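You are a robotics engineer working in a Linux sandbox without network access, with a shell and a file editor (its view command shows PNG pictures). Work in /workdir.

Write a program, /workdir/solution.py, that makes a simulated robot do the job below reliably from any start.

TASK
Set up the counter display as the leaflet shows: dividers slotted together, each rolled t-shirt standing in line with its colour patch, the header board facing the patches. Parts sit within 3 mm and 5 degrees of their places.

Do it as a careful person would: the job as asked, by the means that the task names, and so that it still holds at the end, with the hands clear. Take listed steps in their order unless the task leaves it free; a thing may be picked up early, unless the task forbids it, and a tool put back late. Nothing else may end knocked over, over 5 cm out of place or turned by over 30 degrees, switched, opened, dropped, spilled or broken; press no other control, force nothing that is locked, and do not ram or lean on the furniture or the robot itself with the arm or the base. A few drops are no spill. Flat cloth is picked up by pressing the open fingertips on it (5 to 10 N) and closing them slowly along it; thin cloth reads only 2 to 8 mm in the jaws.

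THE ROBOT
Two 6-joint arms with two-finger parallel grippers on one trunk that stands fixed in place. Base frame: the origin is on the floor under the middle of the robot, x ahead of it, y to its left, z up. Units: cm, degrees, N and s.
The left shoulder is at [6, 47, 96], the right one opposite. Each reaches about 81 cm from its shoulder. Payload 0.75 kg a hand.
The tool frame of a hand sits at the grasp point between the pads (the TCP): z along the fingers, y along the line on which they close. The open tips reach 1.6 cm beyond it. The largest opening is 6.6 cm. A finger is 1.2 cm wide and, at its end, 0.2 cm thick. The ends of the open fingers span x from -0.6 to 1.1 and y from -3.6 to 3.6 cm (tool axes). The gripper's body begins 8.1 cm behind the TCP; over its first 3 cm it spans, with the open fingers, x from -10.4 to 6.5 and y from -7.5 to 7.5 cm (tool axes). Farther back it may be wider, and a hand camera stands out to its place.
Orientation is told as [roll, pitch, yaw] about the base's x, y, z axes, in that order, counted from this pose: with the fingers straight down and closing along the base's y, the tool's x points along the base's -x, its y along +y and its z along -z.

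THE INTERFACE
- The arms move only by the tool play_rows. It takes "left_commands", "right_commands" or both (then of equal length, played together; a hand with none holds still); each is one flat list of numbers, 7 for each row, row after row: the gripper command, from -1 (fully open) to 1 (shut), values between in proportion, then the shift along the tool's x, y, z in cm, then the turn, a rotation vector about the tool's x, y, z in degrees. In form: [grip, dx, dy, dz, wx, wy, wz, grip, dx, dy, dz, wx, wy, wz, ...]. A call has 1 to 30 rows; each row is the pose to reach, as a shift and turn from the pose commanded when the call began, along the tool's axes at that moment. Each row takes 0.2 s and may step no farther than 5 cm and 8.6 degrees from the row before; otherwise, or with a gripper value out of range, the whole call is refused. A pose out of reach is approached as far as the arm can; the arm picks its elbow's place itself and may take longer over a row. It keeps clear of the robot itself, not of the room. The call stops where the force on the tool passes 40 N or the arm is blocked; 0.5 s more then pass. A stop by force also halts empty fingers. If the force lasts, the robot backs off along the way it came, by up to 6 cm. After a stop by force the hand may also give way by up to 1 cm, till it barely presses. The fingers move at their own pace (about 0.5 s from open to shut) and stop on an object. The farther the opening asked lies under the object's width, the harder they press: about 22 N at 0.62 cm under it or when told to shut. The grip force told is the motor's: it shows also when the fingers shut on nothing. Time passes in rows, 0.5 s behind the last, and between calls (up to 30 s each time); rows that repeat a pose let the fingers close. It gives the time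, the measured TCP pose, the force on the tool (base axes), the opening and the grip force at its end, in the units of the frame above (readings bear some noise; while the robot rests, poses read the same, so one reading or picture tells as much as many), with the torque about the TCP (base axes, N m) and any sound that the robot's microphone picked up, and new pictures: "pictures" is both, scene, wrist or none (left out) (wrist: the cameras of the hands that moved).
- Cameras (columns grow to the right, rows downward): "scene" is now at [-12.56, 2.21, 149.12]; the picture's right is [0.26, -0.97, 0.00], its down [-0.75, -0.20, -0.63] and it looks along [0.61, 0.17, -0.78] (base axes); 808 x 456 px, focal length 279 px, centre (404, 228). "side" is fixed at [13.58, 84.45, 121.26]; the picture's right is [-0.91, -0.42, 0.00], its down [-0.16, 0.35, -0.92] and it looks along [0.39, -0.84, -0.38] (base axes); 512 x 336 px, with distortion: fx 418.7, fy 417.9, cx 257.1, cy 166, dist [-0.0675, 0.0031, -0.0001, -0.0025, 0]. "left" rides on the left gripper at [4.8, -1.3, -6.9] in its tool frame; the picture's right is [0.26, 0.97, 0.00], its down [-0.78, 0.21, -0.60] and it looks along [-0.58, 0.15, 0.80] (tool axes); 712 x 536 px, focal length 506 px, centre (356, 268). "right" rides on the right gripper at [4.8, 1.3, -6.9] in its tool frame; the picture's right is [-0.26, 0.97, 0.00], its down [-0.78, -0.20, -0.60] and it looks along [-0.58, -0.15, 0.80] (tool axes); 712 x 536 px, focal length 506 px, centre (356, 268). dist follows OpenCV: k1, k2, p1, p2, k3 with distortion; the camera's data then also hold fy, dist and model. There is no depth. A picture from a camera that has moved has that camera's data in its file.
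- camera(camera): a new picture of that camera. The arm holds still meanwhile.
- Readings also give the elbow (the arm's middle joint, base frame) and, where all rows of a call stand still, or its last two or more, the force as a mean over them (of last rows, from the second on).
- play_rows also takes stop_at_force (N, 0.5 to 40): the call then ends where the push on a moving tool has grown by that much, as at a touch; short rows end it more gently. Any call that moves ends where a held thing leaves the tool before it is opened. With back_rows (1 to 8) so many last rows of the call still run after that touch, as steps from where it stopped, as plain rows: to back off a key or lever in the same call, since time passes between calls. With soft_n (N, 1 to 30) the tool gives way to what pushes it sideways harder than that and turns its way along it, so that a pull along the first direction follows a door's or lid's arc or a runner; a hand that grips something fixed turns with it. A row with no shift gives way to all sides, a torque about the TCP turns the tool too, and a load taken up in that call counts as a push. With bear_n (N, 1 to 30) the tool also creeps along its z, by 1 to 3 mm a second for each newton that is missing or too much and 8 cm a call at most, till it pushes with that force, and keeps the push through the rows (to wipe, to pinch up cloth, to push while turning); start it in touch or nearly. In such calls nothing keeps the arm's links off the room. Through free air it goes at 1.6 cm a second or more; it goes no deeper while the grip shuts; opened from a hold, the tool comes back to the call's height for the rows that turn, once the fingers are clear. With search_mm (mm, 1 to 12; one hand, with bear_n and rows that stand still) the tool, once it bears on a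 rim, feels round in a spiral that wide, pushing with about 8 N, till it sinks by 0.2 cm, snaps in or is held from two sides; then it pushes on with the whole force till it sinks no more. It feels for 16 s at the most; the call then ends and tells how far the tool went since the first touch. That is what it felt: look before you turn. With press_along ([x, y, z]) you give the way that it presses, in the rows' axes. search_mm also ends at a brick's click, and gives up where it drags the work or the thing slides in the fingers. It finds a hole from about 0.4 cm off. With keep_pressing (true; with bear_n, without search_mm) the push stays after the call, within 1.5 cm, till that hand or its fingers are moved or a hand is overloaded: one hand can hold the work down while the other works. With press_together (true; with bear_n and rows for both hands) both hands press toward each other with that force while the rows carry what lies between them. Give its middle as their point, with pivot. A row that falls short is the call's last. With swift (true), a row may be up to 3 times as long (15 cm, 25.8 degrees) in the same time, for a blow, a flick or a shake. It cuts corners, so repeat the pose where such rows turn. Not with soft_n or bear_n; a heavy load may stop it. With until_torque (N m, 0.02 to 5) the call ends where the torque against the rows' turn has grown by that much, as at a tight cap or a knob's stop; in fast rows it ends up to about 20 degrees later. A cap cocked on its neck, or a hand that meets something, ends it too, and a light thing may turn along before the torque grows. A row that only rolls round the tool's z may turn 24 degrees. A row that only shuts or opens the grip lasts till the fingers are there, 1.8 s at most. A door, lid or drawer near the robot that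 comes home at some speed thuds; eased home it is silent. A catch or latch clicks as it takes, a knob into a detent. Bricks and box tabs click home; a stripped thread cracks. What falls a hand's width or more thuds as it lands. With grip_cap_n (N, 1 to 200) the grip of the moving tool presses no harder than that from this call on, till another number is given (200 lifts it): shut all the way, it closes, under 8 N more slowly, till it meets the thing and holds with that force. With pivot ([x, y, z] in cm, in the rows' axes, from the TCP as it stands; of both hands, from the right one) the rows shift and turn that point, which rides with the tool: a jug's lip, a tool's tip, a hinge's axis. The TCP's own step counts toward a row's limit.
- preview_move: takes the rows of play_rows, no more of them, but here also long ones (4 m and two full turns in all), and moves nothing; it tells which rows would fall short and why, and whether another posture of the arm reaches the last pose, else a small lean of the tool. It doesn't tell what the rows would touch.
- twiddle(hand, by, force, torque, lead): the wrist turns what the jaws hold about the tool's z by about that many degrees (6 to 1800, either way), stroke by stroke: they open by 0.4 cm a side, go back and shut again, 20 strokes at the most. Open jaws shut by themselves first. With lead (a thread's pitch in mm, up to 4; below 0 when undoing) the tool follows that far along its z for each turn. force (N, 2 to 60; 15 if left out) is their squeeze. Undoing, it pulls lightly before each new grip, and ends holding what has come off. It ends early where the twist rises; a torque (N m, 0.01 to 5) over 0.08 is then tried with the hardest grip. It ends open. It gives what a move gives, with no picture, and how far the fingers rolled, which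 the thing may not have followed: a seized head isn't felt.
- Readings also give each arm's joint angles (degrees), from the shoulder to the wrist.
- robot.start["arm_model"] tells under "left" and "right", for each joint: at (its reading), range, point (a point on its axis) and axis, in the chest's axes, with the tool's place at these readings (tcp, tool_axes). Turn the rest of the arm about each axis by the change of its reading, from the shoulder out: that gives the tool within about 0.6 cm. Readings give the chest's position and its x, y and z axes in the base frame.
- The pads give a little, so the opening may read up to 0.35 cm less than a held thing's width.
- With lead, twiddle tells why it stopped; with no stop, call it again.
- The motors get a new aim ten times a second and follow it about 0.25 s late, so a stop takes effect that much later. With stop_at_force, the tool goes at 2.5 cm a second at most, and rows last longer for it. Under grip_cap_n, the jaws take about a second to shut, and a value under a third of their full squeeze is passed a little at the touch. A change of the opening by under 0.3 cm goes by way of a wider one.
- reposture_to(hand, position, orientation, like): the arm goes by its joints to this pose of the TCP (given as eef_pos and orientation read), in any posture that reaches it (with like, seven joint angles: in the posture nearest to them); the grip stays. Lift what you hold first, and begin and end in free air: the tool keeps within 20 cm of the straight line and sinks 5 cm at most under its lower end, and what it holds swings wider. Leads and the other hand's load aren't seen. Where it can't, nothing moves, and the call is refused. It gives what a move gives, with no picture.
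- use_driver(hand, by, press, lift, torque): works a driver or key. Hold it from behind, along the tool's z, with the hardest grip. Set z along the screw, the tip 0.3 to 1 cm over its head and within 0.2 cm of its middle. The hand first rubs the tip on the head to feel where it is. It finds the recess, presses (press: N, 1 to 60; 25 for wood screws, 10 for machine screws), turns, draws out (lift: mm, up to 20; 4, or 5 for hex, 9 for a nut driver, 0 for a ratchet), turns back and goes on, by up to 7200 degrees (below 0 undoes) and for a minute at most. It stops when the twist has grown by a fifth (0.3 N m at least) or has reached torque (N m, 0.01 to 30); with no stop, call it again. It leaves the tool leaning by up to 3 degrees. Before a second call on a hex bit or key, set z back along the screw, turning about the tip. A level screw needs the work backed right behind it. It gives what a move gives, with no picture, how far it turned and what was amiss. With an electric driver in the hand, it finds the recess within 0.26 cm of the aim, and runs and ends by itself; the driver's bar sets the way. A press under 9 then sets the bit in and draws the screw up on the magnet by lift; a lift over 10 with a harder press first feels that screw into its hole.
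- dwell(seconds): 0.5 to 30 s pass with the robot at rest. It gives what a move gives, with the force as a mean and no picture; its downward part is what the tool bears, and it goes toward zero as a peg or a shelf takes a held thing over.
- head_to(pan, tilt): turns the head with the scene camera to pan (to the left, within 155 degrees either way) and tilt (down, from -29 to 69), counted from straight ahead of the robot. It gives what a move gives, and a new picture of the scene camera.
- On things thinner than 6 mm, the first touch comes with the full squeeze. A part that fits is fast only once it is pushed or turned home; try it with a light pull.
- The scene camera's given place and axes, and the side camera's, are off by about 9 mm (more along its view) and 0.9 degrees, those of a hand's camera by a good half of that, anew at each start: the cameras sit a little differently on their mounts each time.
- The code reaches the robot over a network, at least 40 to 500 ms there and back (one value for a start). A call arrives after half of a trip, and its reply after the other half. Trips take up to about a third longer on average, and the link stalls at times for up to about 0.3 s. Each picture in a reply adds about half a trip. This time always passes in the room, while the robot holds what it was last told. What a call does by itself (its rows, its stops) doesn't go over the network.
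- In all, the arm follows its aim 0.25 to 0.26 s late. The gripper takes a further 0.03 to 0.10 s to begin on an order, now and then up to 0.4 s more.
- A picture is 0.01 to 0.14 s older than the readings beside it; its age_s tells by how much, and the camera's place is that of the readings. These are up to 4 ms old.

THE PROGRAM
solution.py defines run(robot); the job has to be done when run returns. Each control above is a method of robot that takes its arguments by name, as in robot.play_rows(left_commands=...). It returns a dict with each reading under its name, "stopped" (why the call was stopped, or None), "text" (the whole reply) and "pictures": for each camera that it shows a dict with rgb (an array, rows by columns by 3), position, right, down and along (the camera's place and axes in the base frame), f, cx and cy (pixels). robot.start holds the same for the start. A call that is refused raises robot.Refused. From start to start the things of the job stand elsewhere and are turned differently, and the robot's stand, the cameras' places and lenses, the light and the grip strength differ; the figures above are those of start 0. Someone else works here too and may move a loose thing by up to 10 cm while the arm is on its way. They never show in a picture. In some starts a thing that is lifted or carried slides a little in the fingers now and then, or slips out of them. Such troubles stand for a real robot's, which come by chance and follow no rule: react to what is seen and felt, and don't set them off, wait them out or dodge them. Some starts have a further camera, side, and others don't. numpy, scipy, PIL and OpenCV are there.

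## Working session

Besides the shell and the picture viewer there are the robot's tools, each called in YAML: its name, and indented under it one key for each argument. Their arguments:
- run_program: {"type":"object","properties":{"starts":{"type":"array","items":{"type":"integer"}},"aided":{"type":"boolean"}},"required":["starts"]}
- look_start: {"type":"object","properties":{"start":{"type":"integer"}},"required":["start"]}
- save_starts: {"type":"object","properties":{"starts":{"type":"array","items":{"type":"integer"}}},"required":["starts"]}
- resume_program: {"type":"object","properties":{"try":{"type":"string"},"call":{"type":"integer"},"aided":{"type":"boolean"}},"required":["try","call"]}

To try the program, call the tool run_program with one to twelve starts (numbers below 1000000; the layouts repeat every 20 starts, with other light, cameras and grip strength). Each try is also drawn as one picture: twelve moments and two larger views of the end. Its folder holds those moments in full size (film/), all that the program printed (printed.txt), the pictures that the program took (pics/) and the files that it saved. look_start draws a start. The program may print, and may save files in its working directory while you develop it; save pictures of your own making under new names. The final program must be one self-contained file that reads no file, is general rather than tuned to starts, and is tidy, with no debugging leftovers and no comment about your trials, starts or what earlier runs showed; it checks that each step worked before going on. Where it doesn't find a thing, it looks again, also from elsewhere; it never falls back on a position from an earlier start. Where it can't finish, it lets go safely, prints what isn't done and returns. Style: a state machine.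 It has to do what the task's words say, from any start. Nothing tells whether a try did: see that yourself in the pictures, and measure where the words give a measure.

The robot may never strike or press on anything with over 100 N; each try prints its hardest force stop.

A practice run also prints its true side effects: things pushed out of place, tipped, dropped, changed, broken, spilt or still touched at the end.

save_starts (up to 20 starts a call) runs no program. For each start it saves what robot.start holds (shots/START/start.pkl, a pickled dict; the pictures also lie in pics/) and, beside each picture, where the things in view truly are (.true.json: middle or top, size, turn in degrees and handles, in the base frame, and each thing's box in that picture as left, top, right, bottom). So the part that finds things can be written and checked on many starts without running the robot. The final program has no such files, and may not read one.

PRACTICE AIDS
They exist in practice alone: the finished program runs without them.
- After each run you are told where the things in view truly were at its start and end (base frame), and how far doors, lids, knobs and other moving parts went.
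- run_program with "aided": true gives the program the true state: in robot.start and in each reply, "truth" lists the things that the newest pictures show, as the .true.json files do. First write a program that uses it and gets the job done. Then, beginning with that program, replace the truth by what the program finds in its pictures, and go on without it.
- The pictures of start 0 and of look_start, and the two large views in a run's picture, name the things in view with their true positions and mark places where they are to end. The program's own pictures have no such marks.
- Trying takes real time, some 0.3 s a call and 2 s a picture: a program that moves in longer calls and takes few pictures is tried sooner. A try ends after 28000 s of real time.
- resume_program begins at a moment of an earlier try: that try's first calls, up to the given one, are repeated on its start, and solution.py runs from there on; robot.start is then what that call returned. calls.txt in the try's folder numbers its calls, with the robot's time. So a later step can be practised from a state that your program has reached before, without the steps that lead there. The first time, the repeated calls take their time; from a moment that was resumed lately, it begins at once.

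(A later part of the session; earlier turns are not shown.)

```bash
cd /workdir; cat src/c_vision.py
```

```text
# ---------------------------------------------------------------- pictures

class View:
    """A picture, with the state of the arms when it was taken."""
    BINS = 12

    def __init__(self, picture, arm, arms):
        self.arm, self.told = arm, camera_pose(picture)
        self.q = {a: a.q for a in arms}
        self.widths = {a: round(max(a.width, 0), 1) for a in arms}
        self.rgb, self.f = np.ascontiguousarray(picture['rgb']), picture['f']
        self.centre = np.array([picture['cx'], picture['cy']]) - 0.5
        self.size = np.array(self.rgb.shape[1::-1])
        self.maps = None

    def smooth(self, blur=0.7):
        return cv2.GaussianBlur(self.rgb.astype(np.float32), (0, 0), blur)

    def camera(self):
        return self.arm.tool(self.q[self.arm]) @ self.arm.mount.T if self.arm else self.told

    def pixels(self, local):
        return local[..., :2] / np.maximum(local[..., 2:], 0.1) * self.f + self.centre

    def inside(self, pixels):
        return ((pixels > 4) & (pixels < self.size - 5)).all(-1)

    def rays(self, pixels):
        return np.insert((pixels - self.centre) / self.f, 2, 1, axis=-1) @ self.camera()[:3, :3].T

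    def on_plane(self, pixels, height):
        """Where the rays of these pixels meet a level plane; far away if they don't."""
        eye, rays = self.camera()[:3, 3], self.rays(pixels)
        return eye + rays * ((height - eye[2]) / np.minimum(rays[..., 2:], -1e-3))

    def slopes(self, T, points, directions):
        """Pixels and normals of edges of a thing at T, and how its motion shifts them across."""
        camera = self.camera()
        M = inv(camera) @ T
        local = apply(M, points)
        pixels = self.pixels(local)
        along = self.pixels(apply(M, points + 0.01 * directions)) - pixels
        normals = along[:, ::-1] * [-1, 1] / (norm(along)[:, None] + 1e-12)
        depth = local[:, 2]
        pull = np.c_[normals, -(normals * local[:, :2]).sum(1) / depth] * (self.f / depth)[:, None] @ camera[:3, :3].T
        return pixels, normals, np.c_[pull, np.cross(apply(T, points), pull)]

    def bins(self, normals):
        return np.round(np.arctan2(normals[..., 1], normals[..., 0]) * self.BINS / np.pi).astype(int) % self.BINS

    def edge_distance(self, pixels, normals):
        """Pixels to the nearest edge of the picture that runs the same way."""
        if self.maps is None:
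            soft = self.smooth(0.86)
            dx, dy = cv2.Sobel(soft, cv2.CV_32F, 1, 0), cv2.Sobel(soft, cv2.CV_32F, 0, 1)
            best = (dx * dx + dy * dy).argmax(2)[..., None]
            dx, dy = (np.take_along_axis(d, best, 2)[..., 0].astype(np.int16) for d in (dx, dy))
            edges = cv2.Canny(dx, dy, 20, 40, L2gradient=True) > 0
            angles = np.arctan2(dy, dx) * self.BINS / np.pi
            self.maps = np.zeros((self.BINS, *edges.shape), np.uint8)
            for b in range(self.BINS):
                alike = edges & (np.abs((angles - b + self.BINS / 2) % self.BINS - self.BINS / 2) < 1.1)
                self.maps[b] = np.minimum(10 * cv2.distanceTransform((~alike).astype(np.uint8), cv2.DIST_L2, 3) + 0.5, 255)
        at = np.clip(np.round(pixels), 0, self.size - 1).astype(int)
        return self.maps[self.bins(normals), at[..., 1], at[..., 0]] * np.float32(0.1)

    def crossings(self, pixels, normals, radius):
        """Offsets and strengths of the five clearest edges along each normal."""
        offsets = np.arange(-radius - 2, radius + 3.0)
        lines = pixels[:, None] + offsets[:, None] * normals[:, None]
        profile, smooth = 0, self.smooth()
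        for aside in range(-2, 3):
            at = (lines + aside * (normals[:, ::-1] * [1, -1])[:, None]).astype(np.float32)
            profile += cv2.remap(smooth, at, None, cv2.INTER_CUBIC, borderMode=cv2.BORDER_REPLICATE) / 5
        slope = norm(profile[:, 2:] - profile[:, :-2]) / 2
        a, b, c = slope[:, :-2], slope[:, 1:-1], slope[:, 2:]
        peaks = np.where((b > a) & (b >= c), b, 0)
        places = offsets[2:-2] + np.clip(0.5 * (a - c) / np.minimum(a - 2 * b + c, -1e-6), -0.5, 0.5)
        order = np.argsort(-peaks, axis=1)[:, :5]
        peaks = np.take_along_axis(peaks, order, 1)
        return np.take_along_axis(places, order, 1), peaks ** 2 / (peaks ** 2 + 36)

    def segments(self):
        """The picture's straight lines, as pairs of pixels."""
        large = cv2.resize(self.rgb.max(2), None, fx=2, fy=2, interpolation=cv2.INTER_CUBIC)
        lines = cv2.createLineSegmentDetector().detect(large)[0]
        return np.zeros((0, 2, 2)) if lines is None else lines.reshape(-1, 2, 2) / 2 - 0.25

    def tints(self, points):
        """Colours at these points, as two log ratios that don't depend on brightness."""
        at = np.round(self.pixels(apply(inv(self.camera()), points))).astype(int)
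        red, green, blue = np.log(self.smooth()[at[:, 1], at[:, 0]] + 4).T
        return np.c_[red - (green + blue) / 2, (green - blue) * 0.87]


def agreement(views, points, directions, blur):
    """For each set of edge points in the room, how well it lies on the edges of the views."""
    score = np.zeros(len(points))
    for view in views:
        back = inv(view.camera())
        pixels = view.pixels(apply(back, points))
        along = view.pixels(apply(back, points + 0.01 * directions)) - pixels
        nearness = np.exp(-0.5 * (view.edge_distance(pixels, along[..., ::-1] * [-1, 1]) / blur) ** 2)
        score += ((nearness - 0.25) * view.inside(pixels)).sum(1)
    return score


def match_edges(A, offsets, strengths, z, blurs):
    """Finds the correction z (unit prior) whose edge shifts A z best meet the crossings.

    Returns z and its information matrix."""
    start = z
    for blur in blurs:
        miss = offsets - (A @ (z - start))[:, None]
        odds = strengths * np.exp(-0.5 * (miss / blur) ** 2)
        odds *= 0.25 / blur ** 2 / (odds.sum(1, keepdims=True) + 0.15)
        information = A.T @ (odds.sum(1)[:, None] * A) + np.eye(len(z))
        z = z + np.linalg.solve(information, A.T @ (odds * miss).sum(1) - z)
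    return z, information


# ---------------------------------------------------------------- the things on the counter

ENOUGH = 0.55  # the share of its edges that have to be found for a thing to count as seen
JITTER = spread(0.05, 0.07)  # what the calibration of an arm leaves unexplained at each pose


class Thing(Frame):
    """The tray or a part.  T is its pose in the tool that holds it, in the tray it is in, or in the room."""

    def __init__(self, kind, T, holder=None):
        super().__init__(T)
        self.kind, self.shape = kind, SHAPES[kind]
        self.holder, self.tray, self.column = holder, None, None

    def pose(self, view=None):
        if self.holder:
            return self.holder.tool(view.q[self.holder] if view else None) @ self.T
        return self.tray.T @ self.T if self.tray else self.T

    def put(self, T, holder=None, tray=None):
        self.holder, self.tray = holder, tray
        self.T = np.eye(4)
        self.T = inv(self.pose()) @ T


class World:
    """Keeps the things and the arms' calibration in step with the pictures."""

    def __init__(self, arms):
        self.arms, self.things, self.belief = arms, [], Belief()
        self.fingers = {arm: Thing('fingers', np.eye(4), arm) for arm in arms}
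        self.random = np.random.default_rng(0)
        for arm in arms:
            arm.doubt(self.belief, 1.0)
            self.belief.reset(self.fingers[arm], spread(0, 0))

    def add(self, thing, covariance):
        if thing not in self.things:
            self.things.append(thing)
        self.belief.reset(thing, covariance)

    def shown(self, view, points, skip=None):
        """Which of these points the view shows; skip is a thing that hides nothing."""
        camera = view.camera()
        eye, local = camera[:3, 3], apply(inv(camera), points)
        shown = (local[:, 2] > 1) & view.inside(view.pixels(local))
        blockers = [(thing.shape, thing.pose(view), -0.01) for thing in self.things if thing is not skip]
        for arm in self.arms:
            tool = arm.tool(view.q[arm])
            if skip is not self.fingers[arm]:
                blockers.append((finger_shape(view.widths[arm]), tool, 0.08))
            if arm is not view.arm:
                blockers.append((arm.body, tool, 0.2))
        sight = (points - eye) / norm(points - eye)[:, None]
        for shape, T, margin in blockers:
            corners = apply(T, shape.corners) - eye
            middle = corners.mean(0)
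            near = shown & (norm(np.cross(sight, middle)) < norm(corners - middle).max() + 0.5)
            if near.any():
                back = inv(T)
                shown[near] = ~shape.hides(apply(back, eye), apply(back, points[near]), margin)
        return shown

    def outline(self, view, thing):
        """A thing's pose, and in its own frame the edge points and directions that the view shows."""
        T = thing.pose(view)
        eye = apply(inv(T), view.camera()[:3, 3])
        points, directions = thing.shape.outline(eye)
        keep = ~thing.shape.hides(eye, points)
        points, directions = points[keep], directions[keep]
        keep = self.shown(view, apply(T, points), thing)
        return T, points[keep], directions[keep]

    def in_view(self, view):
        return [thing for thing in self.things if len(self.outline(view, thing)[1]) >= 12]

    def support(self, views, thing):
        """The share of a thing's edge points that lie on edges of the pictures, and their number."""
        misses = np.concatenate([view.edge_distance(*view.slopes(*self.outline(view, thing))[:2]) for view in views])
        return (misses < 1.5).sum() / max(len(misses), 1), len(misses)

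    def rater(self, views, thing):
        """A function that rates small steps of a thing, and how its edges feel these steps."""
        seen, feel = [], np.zeros((6, 6))
        for view in views:
            T, points, directions = self.outline(view, thing)
            stride = len(points) // 130 + 1
            points, directions = points[::stride], directions[::stride]
            if len(points):
                _, normals, slopes = view.slopes(T, points, directions)
                seen.append((view, inv(view.camera()) @ T, points, normals, stride))
                J = slopes @ adjoint(T)
                feel += J.T @ J / len(J)

        def rate(steps, blur):
            turns, score = Rotation.from_rotvec(steps[:, 3:]).as_matrix(), np.zeros(len(steps))
            for view, M, points, normals, stride in seen:
                local = points @ (M[:3, :3] @ turns).transpose(0, 2, 1) + apply(M, steps[:, :3])[:, None]
                pixels = view.pixels(local)
                nearness = np.exp(-0.5 * (view.edge_distance(pixels, normals) / blur) ** 2)
                score += stride * ((nearness - 0.4) * view.inside(pixels)).sum(1)
            return score
        return rate, feel / max(len(seen), 1)

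    def search(self, views, thing, covariance):
        """The step of a thing, within this covariance, that suits the views best, and its score."""
        rate, feel = self.rater(views, thing)
        L = root(covariance)
        feel, unit = L.T @ feel @ L, np.eye(L.shape[1])
        draws = int(np.clip(40 * np.sqrt(np.linalg.det(feel / 25 + unit)), 300, 60000))
        z = self.random.normal(size=(draws, len(unit)))
        z[0] = 0
        for blur in (6, 5, 4, 3, 2, 1.4, 1):
            score = np.concatenate([rate(part @ L.T, blur) for part in np.array_split(z, len(z) // 1000 + 1)])
            score -= 0.5 * (z * z).sum(1)
            best = z[np.argsort(-score)[:int(np.sqrt(len(z)) / 4)]]
            near = root(np.linalg.inv(feel / (0.6 * blur) ** 2 + unit))
            z = np.repeat(best, 70, axis=0)
            z = np.vstack([best, z + self.random.normal(size=z.shape) @ near.T])
        return L @ best[0], score.max()

    def settle(self, views, thing, covariance):
        """Moves a guessed thing to where it suits the views best, and returns its score."""
        found, score = self.search(views, thing, covariance)
        thing.correct(found)
        return score

    def drift(self, view, thing):
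        """How a thing moves against the view's camera with each correction of the belief."""
        belief, arm = self.belief, view.arm
        motion = -arm.motion(belief, view.q[arm]) - belief.motion(arm.mount, adjoint(view.camera()))
        if thing.holder:
            motion += thing.holder.motion(belief, view.q[thing.holder])
        if thing.tray:
            motion += belief.motion(thing.tray, adjoint(thing.tray.T))
        return motion + belief.motion(thing, adjoint(thing.pose(view)))

    def lock_on(self, views, thing):
        """The correction that puts a thing where it matches the views best, if it may be pixels away."""
        drift = adjoint(inv(thing.pose(views[0]))) @ self.drift(views[0], thing)
        covariance = drift @ self.belief.P @ drift.T
        if np.trace(self.rater(views, thing)[1] @ covariance) < 2.5 ** 2:
            return np.zeros(len(self.belief.P))
        found, _ = self.search(views, thing, 1.7 * covariance)
        return self.belief.P @ drift.T @ np.linalg.pinv(covariance, 1e-9) @ found

    def edge_rows(self, view, things):
        """Pixels, normals and dependence on the belief of these things' edge points."""
        rows = []
        for thing in things:
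            pixels, normals, slopes = view.slopes(*self.outline(view, thing))
            rows.append((pixels, normals, slopes @ self.drift(view, thing)))
        return [np.concatenate(a) for a in zip(*rows)]

    def fit(self, view, things, first=()):
        belief = self.belief
        L = root(belief.P)
        z = np.zeros(L.shape[1])
        for thing in [t for t in first if t in things]:
            change = self.lock_on([view], thing)
            belief.correct(change)
            z += np.linalg.lstsq(L, change, rcond=None)[0]
        for radius, blurs in ((6, (2, 1.5, 1.2, 1)), (3, (1, 0.7, 0.7)), (3, (0.7, 0.7))):
            pixels, normals, J = self.edge_rows(view, things) if things else [[]] * 3
            if len(pixels) == 0:
                return
            better, information = match_edges(J @ L, *view.crossings(pixels, normals, radius), z, blurs)
            belief.correct(L @ (better - z))
            z = better
        belief.P = L @ np.linalg.solve(information, L.T)

    def absorb(self, view, first=(), enough=ENOUGH):
        """Corrects the belief by a view, locking on to the things in first beforehand.

        Returns the support of each thing in view; one with too little has corrected nothing."""
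        belief = self.belief
        for arm in self.arms:
            belief.reset(arm.jitter, JITTER)
        belief.widen(view.arm.offsets, np.eye(6) * np.radians(0.01) ** 2)
        things, seen = self.in_view(view), {}
        while things:
            before = belief.snapshot()
            self.fit(view, things, first)
            seen.update({thing: self.support([view], thing) for thing in things})
            if all(seen[thing][0] >= enough for thing in things):
                break
            belief.restore(before)
            things = [thing for thing in things if seen[thing][0] >= enough]
        for arm in self.arms:
            arm.jitter.T = np.eye(4)
        return seen

    def refine(self, views):
        """Fits the belief to all these views, taken with open fingers, at once; each has a jitter of its own."""
        belief = self.belief
        for arm in self.arms:
            belief.reset(arm.jitter, spread(0, 0))
        L = root(belief.P)
        z = np.zeros(L.shape[1])
        for _ in range(3):
            shared, own, crossings = [], [], []
            for view in views:
                things = self.in_view(view) + [self.fingers[view.arm]]
                pixels, normals, J = (a[::2] for a in self.edge_rows(view, things))
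                shared.append(J @ L)
                own.append(J[:, view.arm.jitter.columns] @ root(JITTER))
                crossings.append(view.crossings(pixels, normals, 6))
            A = np.hstack([np.vstack(shared), block_diag(*own)])
            better, information = match_edges(A, *map(np.vstack, zip(*crossings)), np.pad(z, (0, 6 * len(views))),
                                              (2, 1.5, 1.2, 1, 0.7, 0.7))
            belief.correct(L @ (better[:len(z)] - z))
            z = better[:len(z)]
        belief.P = L @ np.linalg.inv(information)[:len(z), :len(z)] @ L.T

    def best_of(self, attempts, views, thing):
        """Makes each attempt from the same belief, and keeps the one that suits a thing best."""
        start, results = self.belief.snapshot(), []
        for attempt in attempts:
            self.belief.restore(start)
            attempt()
            results.append((self.support(views, thing)[0], self.belief.snapshot()))
        support, best = max(results, key=lambda result: result[0])
        self.belief.restore(best)
        trace('best of', thing.kind, [r[0] for r in results])
        return support

    def calibrate(self, views, tray):
        """Places a hand's camera by the fingers, then its arm by the tray.  Returns the lesser support."""
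        fingers = self.fingers[views[0].arm]

        def by_fingers():
            self.belief.correct(self.lock_on(views, fingers))
            for view in views[:3]:
                self.fit(view, [fingers])

        def by_tray(first):
            for view in views[first:] + views[:first]:
                self.absorb(view, [tray], enough=0.65)
        return min(self.best_of([by_fingers] * 2, views, fingers),
                   self.best_of([partial(by_tray, first) for first in range(4)], views, tray))

    def straight_guesses(self, views, kind, floor, attitudes, allowed):
        """Boards or trays, with their foot at an allowed point, whose top runs along a line of a picture; best first.

        attitudes are the poses that the thing may have below such a line, if that runs along y over the origin."""
        shape, guesses = SHAPES[kind], []
        for view in views:
            segments = view.segments()
            for attitude in attitudes:
                for a, b in view.on_plane(segments, floor + apply(attitude, shape.height * Z)[2]):
                    spare = shape.length - norm(b - a)
                    if -2 < spare < shape.length - 4:
                        T = pose([*(a + b)[:2] / 2, floor]) @ turn(Z, wrap(2 * (bearing(b - a) - 90)) / 2) @ attitude
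                        slides = np.outer(np.linspace(-1, 1, 61) * (spare / 2 + 1), np.eye(6)[1])
                        guesses += [self.guess([view], Thing(kind, T), slides)] if allowed(T[:3, 3]) else []
        return ranked(guesses)

    def new_lines(self, views, heights, allowed):
        """The ends of straight edges in the room that no known thing explains, best confirmed first."""
        eyes, rays = [], []
        for view in views:
            segments = view.segments()
            segments = segments[norm(segments[:, 1] - segments[:, 0]) > 30]
            rays += list(view.rays(segments))
            eyes += [view.camera()[:3, 3]] * len(segments)
        planes, pairings = np.array([np.cross(*pair) for pair in rays]), []
        for eye, pair in zip(eyes, rays):
            depths = ((eyes - eye) * planes).sum(1)[:, None] / (planes @ pair.T + 1e-12)
            ends = eye + depths[:, :, None] * pair
            lengths, rises = norm(ends[:, 1] - ends[:, 0]), np.abs(ends[:, 1, 2] - ends[:, 0, 2])
            likely = ((ends[..., 2] > heights[0]) & (ends[..., 2] < heights[1]) & (depths > 10)).all(1)
            ends = ends[likely & (lengths > 3) & (lengths < 23) & (rises < 0.7 * lengths)]
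            if len(ends):
                spans = ends[:, 1:] - ends[:, :1]
                scores = agreement(views, ends[:, :1] + spans * np.linspace(0.1, 0.9, 8)[:, None], spans, 1.5)
                pairings.append(((scores * norm(spans[:, 0]) ** 0.5).max(), ends[scores.argmax()]))
        lines = []
        for ends in ranked(pairings):
            known = any(np.abs(t.shape.distance(apply(inv(t.pose()), ends))).max() < 0.25 for t in self.things)
            again = any(norm(np.cross(ends - a, b - a)).max() < 0.35 * norm(b - a) for a, b in lines)
            if allowed(ends.mean(0)) and not known and not again:
                lines.append(ends)
        return lines

    def board_guesses(self, views, kind, floor, allowed):
        """Boards at any slant, with a long edge on a line that the views agree on; best first."""
        shape, guesses = SHAPES[kind], []
        rim, directions = shape.edges[::len(shape.edges) // 60, :2].transpose(1, 0, 2) * [0, 1, 1]
        slides = np.arange(-0.4 * shape.length, 0.4 * shape.length, 0.4)
        about_line = np.array([turn(Y, angle) @ pose([0, slide, -z])
                               for slide, angle, z in product(slides, range(0, 360, 4), (0, shape.height))])
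        for a, b in self.new_lines(views, (floor - 0.3, floor + shape.height + 7), allowed)[:30]:
            line = pose((a + b) / 2) @ turn(Z, bearing(b - a) - 90) @ turn(X, np.degrees(np.arcsin((b - a)[2] / norm(b - a))))
            poses = line @ about_line[np.abs(about_line[:, 1, 3]) < (shape.length - norm(b - a)) / 2 + 1]
            poses = poses[(poses[:, 2, :3] @ shape.corners.T).min(1) + poses[:, 2, 3] > floor - 0.6]
            if len(poses):
                turns = poses[:, :3, :3].transpose(0, 2, 1)
                near = [view for view in views if self.shown(view, np.array([a, b])).any()]
                scores = agreement(near, rim @ turns + poses[:, None, :3, 3], directions @ turns, 2.5)
                guesses.append((scores.max(), Thing(kind, poses[scores.argmax()])))
        return ranked(guesses)

    def round_guesses(self, views, poses):
        """Rolls within 2 cm of these poses where the views show something like one, best first."""
        shifts = np.array([(x, y, 0) for x, y in product(np.arange(-2, 2.1, 0.25), repeat=2)])
        return ranked([self.guess(views, Thing('t-shirt', T), np.c_[shifts @ T[:3, :3], 0 * shifts]) for T in poses])

    def guess(self, views, thing, steps):
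        scores = self.rater(views, thing)[0](steps, 2)
        thing.correct(steps[scores.argmax()])
        return scores.max(), thing


def shows(seen, thing):
    """Whether what World.absorb has returned confirms a thing."""
    return seen.get(thing, (0, 0))[0] >= ENOUGH


def ranked(scored):
    return [thing for score, thing in sorted(scored, key=lambda entry: -entry[0]) if score > 0]


COUNTER_X, COUNTER_Y = (26, 78), (-56, 56)


def on_counter(point):
    return COUNTER_X[0] < point[0] < COUNTER_X[1] and COUNTER_Y[0] < point[1] < COUNTER_Y[1]
```

```bash
cd /workdir; cat src/d_motion.py src/e_plan.py
```

```text
# ---------------------------------------------------------------- moving the arms

ROWS, ROW_LENGTH = 30, 3.8
SAG = np.radians([[0, 0, 0, 0], [-0.0098, 0, -0.0207, 0.0203], [0, -0.0133, -0.0038, -0.0459],
                  [0, 0, -0.0682, -0.0256], [0, 0, -0.0457, -0.0273], [0, 0, 0, 0]])
FRICTION = np.radians([0.294, 0, 0.385, 0.109, 0.082, 0.33])
FRICTION_PER_LEVER = np.radians([0, 0.015, 0, 0, 0, 0])


class Stopped(Exception):
    """The robot ended a move early."""


def between(A, B, share):
    """A tool pose on the way from A to B; the wrist goes straight and so stays in reach."""
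    start, end = A @ pose(WRIST), B @ pose(WRIST)
    d = share * gap(end, start)
    return pose(start[:3, 3] + d[:3], rotate(d[3:]) @ start[:3, :3]) @ pose(-WRIST)


def way_length(A, B):
    """In cm, with a turn counted by how far it swings the hand."""
    d = gap(B, A)
    return max(norm(d[:3]), 33 * norm(d[3:]))


def along(poses, spacing):
    """Closely spaced poses on the way through these, from the first one on."""
    dense = poses[:1]
    for A, B in zip(poses, poses[1:]):
        count = int(way_length(A, B) / spacing) + 1
        dense += [between(A, B, (i + 1) / count) for i in range(count)]
    return dense


class Driver:
    """Moves one arm to true poses, leading its soft joints by their sag and friction."""

    def __init__(self, robot, arm, arms):
        self.robot, self.arm, self.arms = robot, arm, arms
        self.command, self.anchored, self.opening = arm.chain(arm.q)[0], False, OPEN
        self.heading, self.bias = np.zeros(6), np.zeros((2, 6))

    def follow(self, command, reply):
        """Takes in the robot's reply to a command, and raises Stopped if that was cut short."""
        for arm in self.arms:
            arm.read(reply)
        self.command = command
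        if reply['stopped'] or 'out of reach' in reply['text']:
            self.command, self.anchored = self.arm.chain(self.arm.q)[0], False
            raise Stopped(reply['stopped'] or 'the arm has fallen short')

    def lead(self, q, heading):
        """The pose to command so that the joints stop at q when moving in the given directions."""
        tool, axes, points = self.arm.chain(q)
        hand = apply(tool, -12 * Z)
        levers = np.array([np.cross(Z, axes) @ p for p in (points[2], points[4], hand)]).T
        levers -= (np.cross(Z, axes) * points).sum(1)[:, None]
        levers = np.c_[-levers, np.cross(Z, axes) @ tool[:3, 0]]
        friction = FRICTION + FRICTION_PER_LEVER * np.abs(levers[:, 2])
        bias = (self.bias * [1 + heading, 1 - heading]).mean(0)
        return self.arm.chain(q + (SAG * levers).sum(1) + friction * heading + bias)[0]

    def anchor(self):
        """Rows count from the last command, which is known only roughly at first and after a stop.

        This makes it exact by commanding an absolute pose where the tool is.  It needs free air."""
        if self.anchored:
            return
        arm = self.arm
        T = self.lead(arm.q, np.zeros(6))
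        orientation = Rotation.from_matrix(T[:3, :3] @ FINGERS_DOWN).as_euler('xyz', degrees=True)
        with suppress(self.robot.Refused):
            self.follow(T, self.robot.reposture_to(
                hand=arm.name, position=T[:3, 3].tolist(), orientation=orientation.tolist(),
                like=np.insert(np.degrees(arm.q), 2, 0).tolist()))
            self.anchored = True

    def play(self, commands, picture=False):
        poses = along([self.command] + commands, ROW_LENGTH)[1:]
        while len(poses) > ROWS:
            self.send(poses[:ROWS])
            poses = poses[ROWS:]
        return self.send(poses, picture)

    def send(self, commands, picture=False):
        rows = []
        for T in commands:
            d = gap(inv(self.command) @ T, np.eye(4))
            rows += [1 - 2 * self.opening / OPEN, *d[:3], *np.degrees(d[3:])]
        options = {self.arm.name + '_commands': [float(v) for v in rows], 'pictures': 'wrist' if picture else 'none'}
        reply = self.robot.play_rows(**options)
        self.follow(commands[-1], reply)
        return View(reply['pictures'][self.arm.name], self.arm, self.arms) if picture else None

    def look(self):
        return self.play([self.command], picture=True)

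    def grip(self, opening):
        self.opening = float(np.clip(opening, 0, OPEN))
        self.play([self.command] * 3)

    def move(self, *goals, pace=2.3, sway=0.0, picture=False):
        """Goes through the goals, easing in and out of each.

        pace is in cm a row; sway is how far the fingers swing from side to side on the way."""
        arm, commands = self.arm, []
        at, q, self.heading = arm.tool(), arm.q, np.zeros(6)
        for goal in goals:
            stages = int(way_length(at, goal) / pace / 23) + 1
            for end in [between(at, goal, (i + 1) / stages) for i in range(stages)]:
                leg, count = [], int(way_length(at, end) / pace) + 3
                for t in np.arange(1, count + 1) / count:
                    T = between(at, end, t if sway else t * t * (3 - 2 * t))
                    phase = 2 * np.pi * t * round(count / 6)
                    swing = rotate(sway / norm(WRIST) * np.array([np.sin(phase), 0.4 * np.sin(2 * phase), 0]))
                    ahead = arm.angles(T @ pose(WRIST, swing) @ pose(-WRIST), q)
                    self.heading, q = np.clip(self.heading + (ahead - q) / np.radians(0.04), -1, 1), ahead
                    leg.append(self.lead(q, self.heading))
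                if len(commands) + len(leg) > 26:
                    self.play(commands)
                    commands = []
                commands, at = commands + leg, end
        return self.play(commands + commands[-1:] * 3 + [self.lead(q, np.zeros(6))], picture)

    def settle(self, goal, tolerance):
        """After a move through free air: learns from what is left of the way, and takes it out.

        Returns whether the tool has come near enough to go on."""
        arm = self.arm
        for attempt in range(5):
            if attempt:
                self.move(goal)
            left = arm.angles(goal, arm.q) - arm.q
            self.bias += 0.45 * left * np.clip([self.heading, -self.heading], 0, 1)
            self.bias = np.clip(self.bias, -0.015, 0.015)
            miss = gap(goal, arm.tool())
            trace('  settle', _dg(miss), np.degrees(left), self.heading)
            off = max(norm(miss[:2]), abs(miss[2]) / 2, 12 * norm(miss[3:]))
            if off < tolerance * (1 + attempt // 3 / 2):
                break
        return off < tolerance + 0.2


# ---------------------------------------------------------------- planning

HOVER, HEADROOM = 1.5, 2.2
ALLOWED_MISFIT = 0.3, 5  # cm and degrees


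class Place:
    """Where a part belongs, in the tray's frame."""

    def __init__(self, kind, x, y, yaw=0, column=None):
        self.kind, self.column = kind, column
        self.T = pose([x, y, TRAY_FLOOR]) @ turn(Z, yaw)
        self.setbacks = self.catches = 0

    def aim(self):
        """The header's slot is bevelled on its front side only, and so narrow that each try aims a little differently."""
        ahead = (0.14, 0.27, 0.03)[self.catches % 3] if self.kind == 'header board' else 0
        return pose(-ahead * X) @ self.T

    def tolerance(self):
        """The share of the allowed misfit that is accepted.  A margin is kept, which shrinks with each setback."""
        return min((0.7 if self.kind == 't-shirt' else 0.9) + 0.1 * self.setbacks, 1.1)

    def __str__(self):
        return '%s at (%.1f, %.1f) in the tray' % (self.kind, *self.T[:2, 3])


def leaflet():
    """The leaflet's steps, each as a list of places."""
    return [[Place('long divider', GRID_X + s * PITCH / 2, 0) for s in (1, -1)],
            [Place('short divider', GRID_X, s * PITCH, 90) for s in (1, 0, -1)],
            [Place('t-shirt', GRID_X + s * PITCH, y, column=c) for c, y in enumerate(COLUMNS) for s in (1, 0, -1)],
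            [Place('header board', HEADER_X, 0)]]


def alike_turns(kind):
    """The turns about its upright axis after which a part fits its place as before."""
    return {'t-shirt': range(0, 360, 10), 'header board': [0]}.get(kind, [0, 180])


def misfit(part, target):
    """How far (cm) and by how many degrees a part is from a pose on a floor, under which it can't be."""
    T, middle = part.pose(), part.shape.height / 2 * Z
    if part.kind == 't-shirt':
        angle = np.arccos(min(abs(T[:3, 2] @ target[:3, 2]), 1))
    else:
        angle = min(norm(gap(T, target @ turn(Z, a))[3:]) for a in alike_turns(part.kind))
    shift = apply(T, middle) - apply(target, middle)
    return norm([*shift[:2], max(shift[2], 0)]), np.degrees(angle)


def thickness(kind):
    return 2 * ROLL_RADIUS if kind == 't-shirt' else BOARD


def approach_width(kind):
    return 2.6 if kind.endswith('divider') else OPEN


def release_width(kind):
    return thickness(kind) + 0.8


def swing_room(kind):
    """Extra room under a part that is carried: it may slide in the fingers, and a divider may swing one end far down."""
    return 7.0 if kind.endswith('divider') else 0.8


def lies(kind, T):
    return kind == 't-shirt' and T[2, 2] < 0.8


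def slanted(yaw, slant):
    """The pose of a roll whose middle is at the origin, and that leans by slant towards the bearing yaw (degrees)."""
    return turn(Z, yaw) @ turn(Y, slant) @ pose(-ROLL_HEIGHT / 2 * Z)


@lru_cache(maxsize=None)
def grips(kind, lying):
    """Ways to pinch a part near its top, cheapest first: cost and tool pose in the part's frame.

    Deep ones cost less, since they still hold after a slide.  A lying roll may be pinched at any slant."""
    shape, ways = SHAPES[kind], []
    if lying:
        for tilt, depth in product(range(-75, 96, 5), (1.9, 3.2, 4.5)):
            ways.append((abs(tilt) / 45 + depth - 1.9, pose((shape.height - depth) * Z) @ leaning(0, tilt)))
    elif kind == 't-shirt':
        for tilt, depth in product(range(0, 41, 4), (2.7, 2.3, 1.9)):
            ways.append(((tilt / 20) ** 2 + 2.7 - depth, pose((shape.height - depth) * Z) @ leaning(0, tilt)))
    else:
        alongs = np.arange(-1, shape.length / 2 - 1.5, 0.5)
        for side, tilt, along, depth in product((1, -1), range(0, 66, 5), alongs, (2.6, 2.1, 1.6, 1.1)):
            if kind != 'long divider' or abs(along - PITCH * round(along / PITCH)) > 0.9:
                grip = pose([0, side * along, shape.height - depth]) @ leaning(-90 * side, tilt)
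                ways.append((tilt / 20 + (along / 3) ** 2 / 2 + 3 * (2.6 - depth) ** 2, grip))
    return sorted(((cost, grip @ pose(-PADS)) for cost, grip in ways), key=lambda way: way[0])


def bounds(shape, T):
    corners = apply(T, shape.corners)
    return corners.min(0), corners.max(0)


def separation(a, A, b, B):
    """About how far shape a at A is from shape b at B; negative if they overlap."""
    M = inv(B) @ A
    return min(b.distance(apply(M, a.skin)).min(), a.distance(apply(inv(M), b.skin)).min())


class Move:
    """One arm takes a part at source with a grip and brings it to target."""

    def __init__(self, cost, arm, part, grip, source, target):
        self.cost, self.arm, self.part = cost, arm, part
        self.grip, self.source, self.target = grip, source, target


class Planner:
    """Chooses grips and ways that are in reach and clear of the things in the world."""

    def __init__(self, world, tray):
        self.world, self.tray, self.ground = world, tray, None

    def floor(self):
        return self.tray.T[2, 3]

    def mark_ground(self):
        """Notes the ground that the things cover: the only part of the counter that is known to be free of others."""
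        corners = np.vstack([apply(thing.pose(), thing.shape.corners) for thing in self.world.things])
        self.ground = ConvexHull(corners[:, :2]).equations

    def on_ground(self, point, margin):
        return on_counter(point) and (self.ground is None or (self.ground @ [*point[:2], 1]).max() < margin)

    def over_tray(self, T):
        return (np.abs(apply(inv(self.tray.T), T[:3, 3])[:2]) < (TRAY_X, TRAY_Y)).all()

    def resting(self, skip=None):
        things = [t for t in self.world.things if t is not skip and not t.holder]
        return [(t.shape, t.pose(), *bounds(t.shape, t.pose())) for t in things]

    def room(self, movers, obstacles, plenty=2.0):
        """The least distance, up to plenty, from the moving shapes to obstacles and counter."""
        for shape, T in movers:
            low, high = bounds(shape, T)
            plenty = min(plenty, low[2] - self.floor())
            for other, at, other_low, other_high in obstacles:
                if max((low - other_high).max(), (other_low - high).max()) < plenty:
                    plenty = min(plenty, separation(shape, T, other, at))
        return plenty

    def overlap(self, part):
        """How deep a part would be inside other things, as a share of its thickness."""
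        T = raised(part.pose(), 0.5)
        return -min(separation(part.shape, T, shape, at) for shape, at, _, _ in self.resting(part)) / thickness(part.kind)

    def hand(self, arm, tool, width):
        return [(finger_shape(round(width, 1)), tool), (arm.body, tool)]

    def clear_lift(self, part, T):
        """How far a part at T has to rise to be above everything next to it."""
        low, high = bounds(part.shape, T)
        tops = [top[2] for _, _, foot, top in self.resting(part)
                if max((low - top)[:2].max(), (foot - high)[:2].max()) < 2.0]
        return max(tops + [self.floor() + 1.2]) + HOVER - low[2]

    def stance(self, arm, poses, grip, width, lift, obstacles):
        """The cost of the best of these alike poses for holding a part with a grip, and that pose."""
        rated, best = [], (np.inf, None)
        for T in poses:
            tool = T @ grip
            swing = wrap(bearing(np.cross(tool[:3, 1], Z)) - bearing(tool[:3, 3] - arm.shoulder))
            if tool[2, 2] < 0 and abs(swing) < 100 and max(arm.stretch(tool), arm.stretch(raised(tool, lift))) < REACH:
                rated.append(((swing / 70) ** 2, T))
        for cost, T in sorted(rated, key=lambda entry: entry[0]):
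            tool = T @ grip
            if cost < best[0]:
                cost += max(arm.strain(tool), arm.strain(raised(tool, lift)))
            if cost < best[0]:
                hands = self.hand(arm, tool, width) + self.hand(arm, tool @ pose(-3 * Z), width)
                room = self.room(hands, obstacles, 1.0)
                cost += ((1 - room) / 0.4) ** 2 if room > 0.1 else np.inf
            if cost < best[0]:
                best = cost, T
        return best

    def best_move(self, arm, part, source, target):
        """The cheapest way for an arm to bring a part from source to target, or None."""
        obstacles, best, lying = self.resting(part), None, lies(part.kind, source)
        turns = [turn(Z, angle) for angle in alike_turns(part.kind)]
        sources = [source, source @ pose(ROLL_HEIGHT * Z) @ turn(X, 180)] if lying else [source]
        ends = [([target @ t for t in turns], release_width(part.kind), self.clear_lift(part, target)),
                ([T @ t for T in sources for t in turns], approach_width(part.kind), self.clear_lift(part, source))]
        for cost, grip in grips(part.kind, lying):
            chosen = []
            for poses, opening, lift in ends:
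                if cost < (best.cost if best else np.inf):
                    extra, T = self.stance(arm, poses, grip, opening, lift, obstacles)
                    cost += extra
                    chosen.append(T)
            if cost < (best.cost if best else np.inf) and separation(arm.body, grip, part.shape, np.eye(4)) > 0.3:
                best = Move(cost, arm, part, grip, chosen[1], chosen[0])
        return best

    def cheapest(self, parts, target):
        """The best move of any of these parts.  A board that leans out of reach is righted by the closing fingers."""
        as_found = [(part, part.pose()) for part in parts]
        righted = [(part, pose(T[:3, 3]) @ turn(Z, bearing(T[:3, 1]) - 90)) for part, T in as_found
                   if part.kind == 'header board' and norm(T[:2, 2]) * part.shape.height < 2.8]
        for choices in (as_found, righted):
            moves = [self.best_move(arm, part, source, target) for part, source in choices for arm in self.world.arms]
            if any(moves):
                return min(filter(None, moves), key=lambda move: move.cost)
        return None

    def allows(self, arm, part, target):
        """Whether an arm can set down at target the part that it holds, as it now sits in the fingers."""
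        tool = target @ inv(part.T)
        hand = self.hand(arm, tool, release_width(part.kind))
        return arm.strain(tool) < np.inf and self.room(hand, self.resting(), 1.0) > -0.2

    def free_spots(self, attitude):
        """Up to three poses for a roll on the counter, well apart and as near to both shoulders as they can be."""
        spots = [pose([x, y, self.floor()]) @ attitude
                 for x, y in product(np.arange(*COUNTER_X, 0.5), np.arange(-20, 20)) if self.on_ground([x, y], 0.5)]
        obstacles, free = self.resting(), []
        for T in sorted(spots, key=self.remoteness):
            if len(free) < 3 and all(norm(gap(T, other)[:2]) > 7 for other in free):
                if self.room([(SHAPES['t-shirt'], raised(T, 2.0))], obstacles) >= 1.9:
                    free.append(T)
        return free

    def remoteness(self, T):
        return max(norm(T[:2, 3] - arm.shoulder[:2]) for arm in self.world.arms)

    def relay(self, rolls):
        """A move that stands a roll up, or brings it nearer to both shoulders, or else lays it down off the tray."""
        for T in self.free_spots(np.eye(4)):
            move = self.cheapest([roll for roll in rolls if roll.tray or lies(roll.kind, roll.pose())
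                                  or self.remoteness(roll.pose()) > self.remoteness(T) + 2], T)
            if move:
                return move
        moves = (self.cheapest([roll for roll in rolls if roll.tray], T)
                 for yaw in (60, -60) for T in self.free_spots(raised(slanted(yaw, 90), ROLL_RADIUS)))
        return next(filter(None, moves), None)

    def within_reach(self, arm, T, origin=None):
        """T, drawn towards the shoulder till it is in easy reach, or no farther out than the pose it is reached from."""
        reach = max(REACH - 1, 0 if origin is None else arm.stretch(origin) + 0.01)
        inward = (arm.shoulder - apply(T, WRIST)) * [1, 1, 0]
        poses = (pose(inward * share) @ T for share in np.arange(0, 0.7, 0.002))
        return next((near for near in poses if arm.stretch(near) < reach), T)

    def withdrawn(self, arm, T, distance):
        """A tool pose drawn back along the fingers."""
        return self.within_reach(arm, T @ pose(-distance * Z), T)

    def way(self, arm, goal, width, load=None):
        """Tool poses that lead up, across and down to a goal, over whatever stands between.

        Wide turns go by way of the joints' middle angles, so that the joints keep within their ranges."""
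        start, obstacles = arm.tool(), self.resting()

        def movers(T):
            hanging = [(load.shape, raised(T @ load.T, -swing_room(load.kind)))] if load else []
            return self.hand(arm, T, width) + hanging
        for height in max(start[2, 3], goal[2, 3]) + np.arange(0, 15):
            up, down = (arm.angles(self.within_reach(arm, raised(T, height - T[2, 3]), T), q).clip(*USED.T)
                        for T, q in ((start, arm.q), (goal, arm.zero)))
            across = [arm.tool(q) for q in np.linspace(up, down, int(np.abs(down - up).max() / np.radians(110)) + 2)]
            if all(self.room(movers(T), obstacles, HEADROOM) >= HEADROOM for T in along(across, 1.5)):
                break
        return [T for T in across if min(way_length(T, start), way_length(T, goal)) > 0.3] + [goal]

    def crowds(self, arm, way, other, margin):
        """Whether a way takes an arm within a margin of the other one, and nearer to it than it is."""
        hull = other.hull(other.tool())
        gaps = [min(separation(*a, *b) for a in arm.hull(T) for b in hull) for T in along([arm.tool(), *way], 4)]
        return min(gaps) < min(margin, gaps[0] - 0.3)

    def viewpoint(self, arm, point, swing, tilt, roll, distance):
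        """A tool pose, well above the things, whose camera has a point in the clear part of its picture."""
        R = leaning(bearing(point - arm.shoulder) + arm.side * swing, tilt, roll)
        sight = np.array([-0.47, 0.13 * arm.side, 0.87])
        T = pose(point) @ R @ pose(-arm.mount.T[:3, 3] - distance * sight)
        return self.within_reach(arm, raised(T, max(0, self.floor() + 22 - T[2, 3])))
```

```bash
cd /workdir; cat src/f_scout.py; cat src/z_debug.py
```

```text
# ---------------------------------------------------------------- finding things

STRAY = 10  # how far from the others a board may have got to


def standing(kind):
    """How well the pose of a part is known when it has just been found standing."""
    return spread([0.3, 0.3, 0.05], [0.3, 0.3, 0] if kind == 't-shirt' else [0.5, 0.5, 1])


def fallen(kind):
    """How far a part that has fallen may be from a guess at its pose."""
    if kind != 't-shirt':
        return spread(0.5, [3, 5, 2.5])
    about_middle = adjoint(pose(ROLL_HEIGHT / 2 * Z))
    return about_middle @ spread(0.6, [9, 9, 0]) @ about_middle.T


def hue(tint):
    return np.degrees(np.arctan2(tint[..., 1], tint[..., 0]))


class Scout:
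    """Finds the tray and the parts in pictures, and matches the rolls to the tray's patches."""

    def __init__(self, world, planner, places):
        self.world, self.planner, self.tray, self.places = world, planner, planner.tray, places
        self.white, self.patch_hues = {}, None

    def missing(self):
        """How many parts of each kind and column have not been found."""
        wanted, found = (Counter((item.kind, item.column) for item in items) for items in (self.places, self.world.things))
        return wanted - found

    def tint(self, views, points, skip=None):
        """The median colour of these points in the views, against each camera's white."""
        tints = np.vstack([view.tints(points[self.world.shown(view, points, skip)]) - self.white.get(view.arm, 0)
                           for view in views])
        return np.median(tints, axis=0) if len(tints) else np.zeros(2)

    def learn_colours(self, views):
        """Reads the label on the tray's front: the white between the patches, then the patches."""
        def label(ys, half_width):
            grid = product(ys, np.linspace(-half_width, half_width, 3), (-0.4, 0, 0.4))
            return apply(self.tray.T, [(-TRAY_X - 0.05, y + dy, np.mean(PATCH_Z) + dz) for y, dy, dz in grid])
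        self.white = {}
        for arm in self.world.arms:
            self.white[arm] = self.tint([v for v in views if v.arm is arm], label(PITCH * np.arange(-1, 2), 0.3))
        self.patch_hues = np.array([hue(self.tint(views, label([y], 1.3))) for y in COLUMNS])

    def column_of(self, views, roll):
        """The column whose patch has the colour of this roll's top, or its ends if it lies; None if there is none."""
        ends = (1, ROLL_HEIGHT - 1) if lies(roll.kind, roll.pose()) else [ROLL_HEIGHT]
        points = np.vstack([roll.shape.ring[::4] * radius + z * Z for radius in (0.7, 1.4) for z in ends])
        tint = self.tint(views, apply(roll.pose(), points), roll)
        misses = np.abs(wrap(self.patch_hues - hue(tint)))
        return int(misses.argmin()) if norm(tint) > 0.08 and misses.min() < 35 else None

    def shows_print(self, views, header):
        """Whether the side of the header that the views show is the printed one."""
        points = [(0, y, header.shape.height - depth) for y, depth in product(range(-9, 10), range(1, 6))]
        trace('print', self.tint(views, apply(header.pose(), points), header))
        return norm(self.tint(views, apply(header.pose(), points), header)) > 0.1

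    def coloured_poses(self, views, column):
        """Poses, at any slant, that put both ends of a roll where the views show a column's colour."""
        heights = self.planner.floor() + np.arange(ROLL_RADIUS, 13, 1.1)
        spots = np.array(list(product(np.arange(*COUNTER_X, 1.1), np.arange(*COUNTER_Y, 1.1), heights)))
        votes, poses = np.zeros(len(spots)), []
        for view in views:
            shown = self.world.shown(view, spots)
            tints = view.tints(spots[shown]) - self.white[view.arm]
            likeness = np.exp(-(wrap(hue(tints) - self.patch_hues[column]) / 25) ** 2)
            votes[shown] += np.minimum(norm(tints), 0.5) * likeness - 0.15
        for end in spots[np.argsort(-votes)[:40]]:
            other = spots[np.where(np.abs(norm(spots - end) - 6) < 0.6, votes, -np.inf).argmax()]
            axis = (other - end) * (1 if other[2] > end[2] else -1)
            slant = np.degrees(np.arctan2(norm(axis[:2]), axis[2]))
            poses.append(pose((end + other) / 2) @ slanted(bearing(axis), slant))
        return poses

    def standing_guesses(self, views, kind):
        floor = self.planner.floor()
        if kind != 't-shirt':
            return self.world.straight_guesses(views, kind, floor, [np.eye(4)], partial(self.planner.on_ground, margin=STRAY))
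        spots = product(np.arange(*COUNTER_X, 4), np.arange(*COUNTER_Y, 4))
        return self.world.round_guesses(views, [pose([x, y, floor]) for x, y in spots])

    def fallen_guesses(self, views, kind):
        """Boards that sit high or lean in the rack; rolls that lie, lean, or stand in or on the tray."""
        floor, height = self.planner.floor(), SHAPES[kind].height
        if kind != 't-shirt':
            attitudes = [pose([-height * np.sin(np.radians(lean)), 0, z]) @ turn(Y, lean)
                         for z, lean in product((0, 1.2), range(-36, 37, 12))]
            return self.world.straight_guesses(views, kind, floor, attitudes, partial(self.planner.on_ground, margin=2.5))
        poses = [T for k, column in self.missing() if k == kind for T in self.coloured_poses(views, column)]
        poses += [raised(self.tray.T @ place.T, z) for place in self.places if place.kind == kind for z in (0, ENTRY)]
        return self.world.round_guesses(views, poses)

    def candidates(self, views, kind, upset):
        """The likeliest parts of a kind that are where nothing else is known to be, with their scores."""
        world, tried = self.world, []
        count = sum(n for (k, _), n in self.missing().items() if k == kind)
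        for part in (self.fallen_guesses if upset else self.standing_guesses)(views, kind):
            if len(tried) > 6 + 2 * count:
                return
            if all(norm(part.T[:2, 3] - spot) > 0.7 for spot in tried) and self.planner.overlap(part) < 0.3:
                tried.append(part.T[:2, 3])
                if upset:
                    world.settle(views, part, fallen(kind))
                yield world.settle(views, part, standing(kind)), part

    def detect(self, views, upsets):
        """Adds the missing parts that these views show, standing or also upset; each one found tells what it hides."""
        world, known = self.world, 0
        while len(world.things) > known:
            known = len(world.things)
            searches = product(sorted({kind for kind, _ in self.missing()}), sorted({False, upsets}))
            for part in ranked([c for kind, upset in searches for c in self.candidates(views, kind, upset)]):
                if part.kind == 't-shirt':
                    part.column = self.column_of(views, part)
                elif part.kind == 'header board' and not self.shows_print(views, part):
                    part.T = part.T @ turn(Z, 180)
                if (part.kind, part.column) in self.missing() and self.planner.overlap(part) < 0.1:
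                    share, count = world.support(views, part)
                    trace('found', part.kind, part.T[:3, 3], bearing(part.T[:3, 0]), part.T[:3, 2], share, count, part.column)
                    if share > 0.72 and count > 60 and self.planner.on_ground(part.T[:3, 3], STRAY + 10 * (part.kind == 't-shirt')):
                        part.put(part.T, tray=self.tray if self.planner.over_tray(part.T) else None)
                        world.add(part, standing(part.kind))

    def locate_tray(self, views, floors, doubt):
        """Puts the tray, with what it holds, where these views show it.  Returns whether they do."""
        world, things = self.world, self.world.things
        world.things = [t for t in things if t is not self.tray and not t.tray]
        walls = [pose(side * TRAY_X * X) for side in (-1, 1)]
        trays = [tray for floor in floors
                 for tray in world.straight_guesses(views, 'tray', floor, walls, on_counter)[:6 // len(floors)]]
        trays = ranked([(world.settle(views, tray, doubt), tray) for tray in trays])
        trays = [tray for tray in trays if world.support(views, tray)[0] > 0.65]
        world.things = things
        if trays:
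            self.tray.T = trays[0].T
        return bool(trays)


# ---- development only
import pickle as _pk, time as _tm, os as _os, traceback as _tb
_LOG = []
_OUT = []
_DIR = '.'
STOP_AFTER = None
def _fmt(a):
    if isinstance(a, (float, np.floating)): return '%.2f' % a
    if isinstance(a, (np.ndarray, list, tuple)): return '[' + ' '.join(_fmt(x) for x in a) + ']'
    return str(a)
def trace(*a):
    _OUT.append('%3d ' % len(_LOG) + ' '.join(_fmt(x) for x in a))
def _dg(d): return np.r_[d[:3], np.degrees(d[3:])]
def _name(t): return t.kind[:2] + ('' if t.column is None else str(t.column)) + ('*' if t.holder else '')
def draw(world, view, things=None, s=1, hands=False):
    im = cv2.resize(view.rgb[:, :, ::-1].copy(), None, fx=s, fy=s, interpolation=cv2.INTER_CUBIC)
    def dot(p, c): cv2.circle(im, tuple(np.round(((p + .5) * s - .5) * 16).astype(int)), 14, c, -1, cv2.LINE_AA, 4)
    for t in things or world.things:
        u, n, _ = view.slopes(*world.outline(view, t)); d = view.edge_distance(u, n)
        for p, k in zip(u, d): dot(p, (0, 255, 0) if k < 1.5 else (0, 0, 255))
    if hands:
        for a in world.arms:
            for sh in [finger_shape(view.widths[a])] + [a.body] * (a is not view.arm):
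                l = apply(inv(view.camera()) @ a.tool(view.q[a]), sh.skin)
                for p in view.pixels(l[l[:, 2] > 1]):
                    if np.abs(p).max() < 2000: dot(p, (255, 255, 0))
    return cv2.rotate(im, cv2.ROTATE_180) if view.arm else im
_stand_by = Job.stand_by
def _sb(self, arm, view):
    n = len(_LOG); _stand_by(self, arm, view)
    if len(_LOG) > n or way_length(arm.tool(), self.viewpoint(arm, *view)) > 3: trace('STAND BY', arm.name, view[-1], 'moved' if len(_LOG) > n else 'BLOCKED')
Job.stand_by = _sb
_absorb = World.absorb
_vinit = View.__init__
def _vi(self, *a): _vinit(self, *a); self.call = len(_LOG)
View.__init__ = _vi
def _abs(self, view, first=(), **k):
    t0 = _tm.process_time(); c0 = view.camera(); p0 = [t.T for t in first]
    seen = _absorb(self, view, first, **k)
    trace(' look', view.call, view.arm.name[0], 'cam %.2f' % norm(gap(view.camera(), c0)[:3]), ' '.join('%s:%.2f/%d' % (_name(t), *seen[t]) for t in seen if (t in first and len(first) < 4) or seen[t][0] < .62 or t.kind == 'tray'),
          *[_dg(gap(t.T, p)) for t, p in zip(first, p0) if (t.kind != 'tray' and len(first) < 4) or norm(gap(t.T, p)) > 0.05], '%.1fs' % (_tm.process_time() - t0))
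    _os.makedirs(_DIR + '/ov', exist_ok=True)
    cv2.imwrite(_DIR + '/ov/%03d.jpg' % view.call, draw(self, view, hands=True), [1, 88])
    return seen
World.absorb = _abs
class _Rec:
    def __init__(s, r): s.r = r; s.start = r.start; s.Refused = r.Refused
    def __getattr__(s, n):
        def f(**k):
            if n == 'play_rows' and _ARMED: rep = _drop(s.r, k)
            else: rep = getattr(s.r, n)(**k)
            _LOG.append((n, k, {**rep, 'pictures': {c: {a: b for a, b in p.items() if a != 'rgb'} for c, p in (rep.get('pictures') or {}).items()}}))
            if rep.get('stopped'): trace('STOPPED', rep['stopped'])
            return rep
        return f
_ARMED = []
DROP = None
def _drop(r, k):
    key = [n for n in k if n.endswith('_commands')][0]; rows = np.reshape(k[key], (-1, 7)); row = min(_ARMED.pop(), len(rows) - 4)
    rows = rows[:row + 3].copy(); rows[row:, 0] = 1 - 2 * (thickness(JOB.part.kind) + 0.35) / OPEN
    trace('DROP at row', row, rows[row, 1:4]); r.play_rows(**{key: rows.ravel().tolist()})
    rep = dict(r.play_rows(**{key: [1, 0, 0, 0, 0, 0, 0] * 3})); rep['stopped'] = 'dropped on purpose'
    return rep
SAVE_AT = ('choose', 'align', 'search')
RESUME = None
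def _save(job, state, path):
    class P(_pk.Pickler):
        def persistent_id(s, o):
            if isinstance(o, _Rec): return ('robot',)
            if isinstance(o, View): return ('none',)
            if isinstance(o, type) and globals().get(o.__name__) is o and o is not Rotation: return ('class', o.__name__)
            for k, v in SHAPES.items():
                if o is v: return ('shape', k)
    with open(path, 'wb') as f: P(f).dump((job, state))
def _load(path, rec):
    class U(_pk.Unpickler):
        def persistent_load(s, p): return rec if p[0] == 'robot' else None if p[0] == 'none' else globals()[p[1]] if p[0] == 'class' else SHAPES[p[1]]
    return U(open(path, 'rb')).load()
def _wrap(name):
    f = getattr(Job, name)
    def g(self, *a, **k):
        if name in SAVE_AT and _DIR == '.':
            _os.makedirs('st', exist_ok=True); _save(self, name, 'st/%03d.pkl' % len(_LOG))
        if name == 'carry' and DROP:
            row = DROP(self)
            if row is not None: _ARMED.append(row)
        nx = f(self, *a, **k)
        if name == 'choose' and getattr(nx, '__name__', '') == 'reach':
            m = self.move; tl = [T @ m.grip for T in (m.source, m.target)]
            trace('== plan', m.arm.name, _name(m.part), m.source[:3, 3], '->', m.target[:3, 3], 'cost', m.cost, 'tilt %.0f' % np.degrees(np.arccos(-m.grip[2, 2])), 'grip', m.grip[:3, 3], 'yaw', [bearing(np.cross(T[:3, 1], Z)) for T in tl], 'str', [m.arm.stretch(T) for T in tl], 'q', *[' '.join('%.0f' % a for a in np.degrees(m.arm.angles(T, m.arm.zero))[1:5]) + ';' for T in tl])
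        elif name not in ('reach', 'align', 'release', 'insert', 'seat', 'grasp'):
            trace(name, '->', getattr(nx, '__name__', None), 't=%.0f' % _LOG[-1][2].get('time_s', 0), *(['w', self.move.arm.width] if self.move else []))
        if STOP_AFTER and STOP_AFTER(self, name): return None
        return nx
    g.__name__ = name
    setattr(Job, name, g)
for _n in STATES: _wrap(_n)
def run(robot):
    global JOB
    rec = _Rec(robot)
    if RESUME:
        job, state = _load(RESUME, rec); JOB = job; _LOG.extend([('old', {}, {'pictures': {}})] * int(RESUME.split('/')[-1][:-4]))
        for k, v in vars(Job(rec) if set(robot.start.get('pictures', ())) >= {'left', 'right'} and 'arm_model' in robot.start else job).items(): vars(job).setdefault(k, v)
    else: job = JOB = Job(rec); state = None
    try: job.run(getattr(job, state)) if state else job.run()
    except Exception: trace(_tb.format_exc()); print(_tb.format_exc()[-600:])
    for t in job.world.things: trace('end', _name(t), t.pose()[:3, 3], bearing(t.pose()[:3, 0]))
    if _DIR == '.': _pk.dump((robot.start, _LOG), open('log.pkl', 'wb'))
    open(_DIR + '/trace.txt', 'w').write('\n'.join(_OUT) + '\n')
    print('calls', len(_LOG), 'done', sum(any(job.fits(t, p) for t in job.world.things) for p in job.places), 'cpu %.0f' % _tm.process_time())
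```

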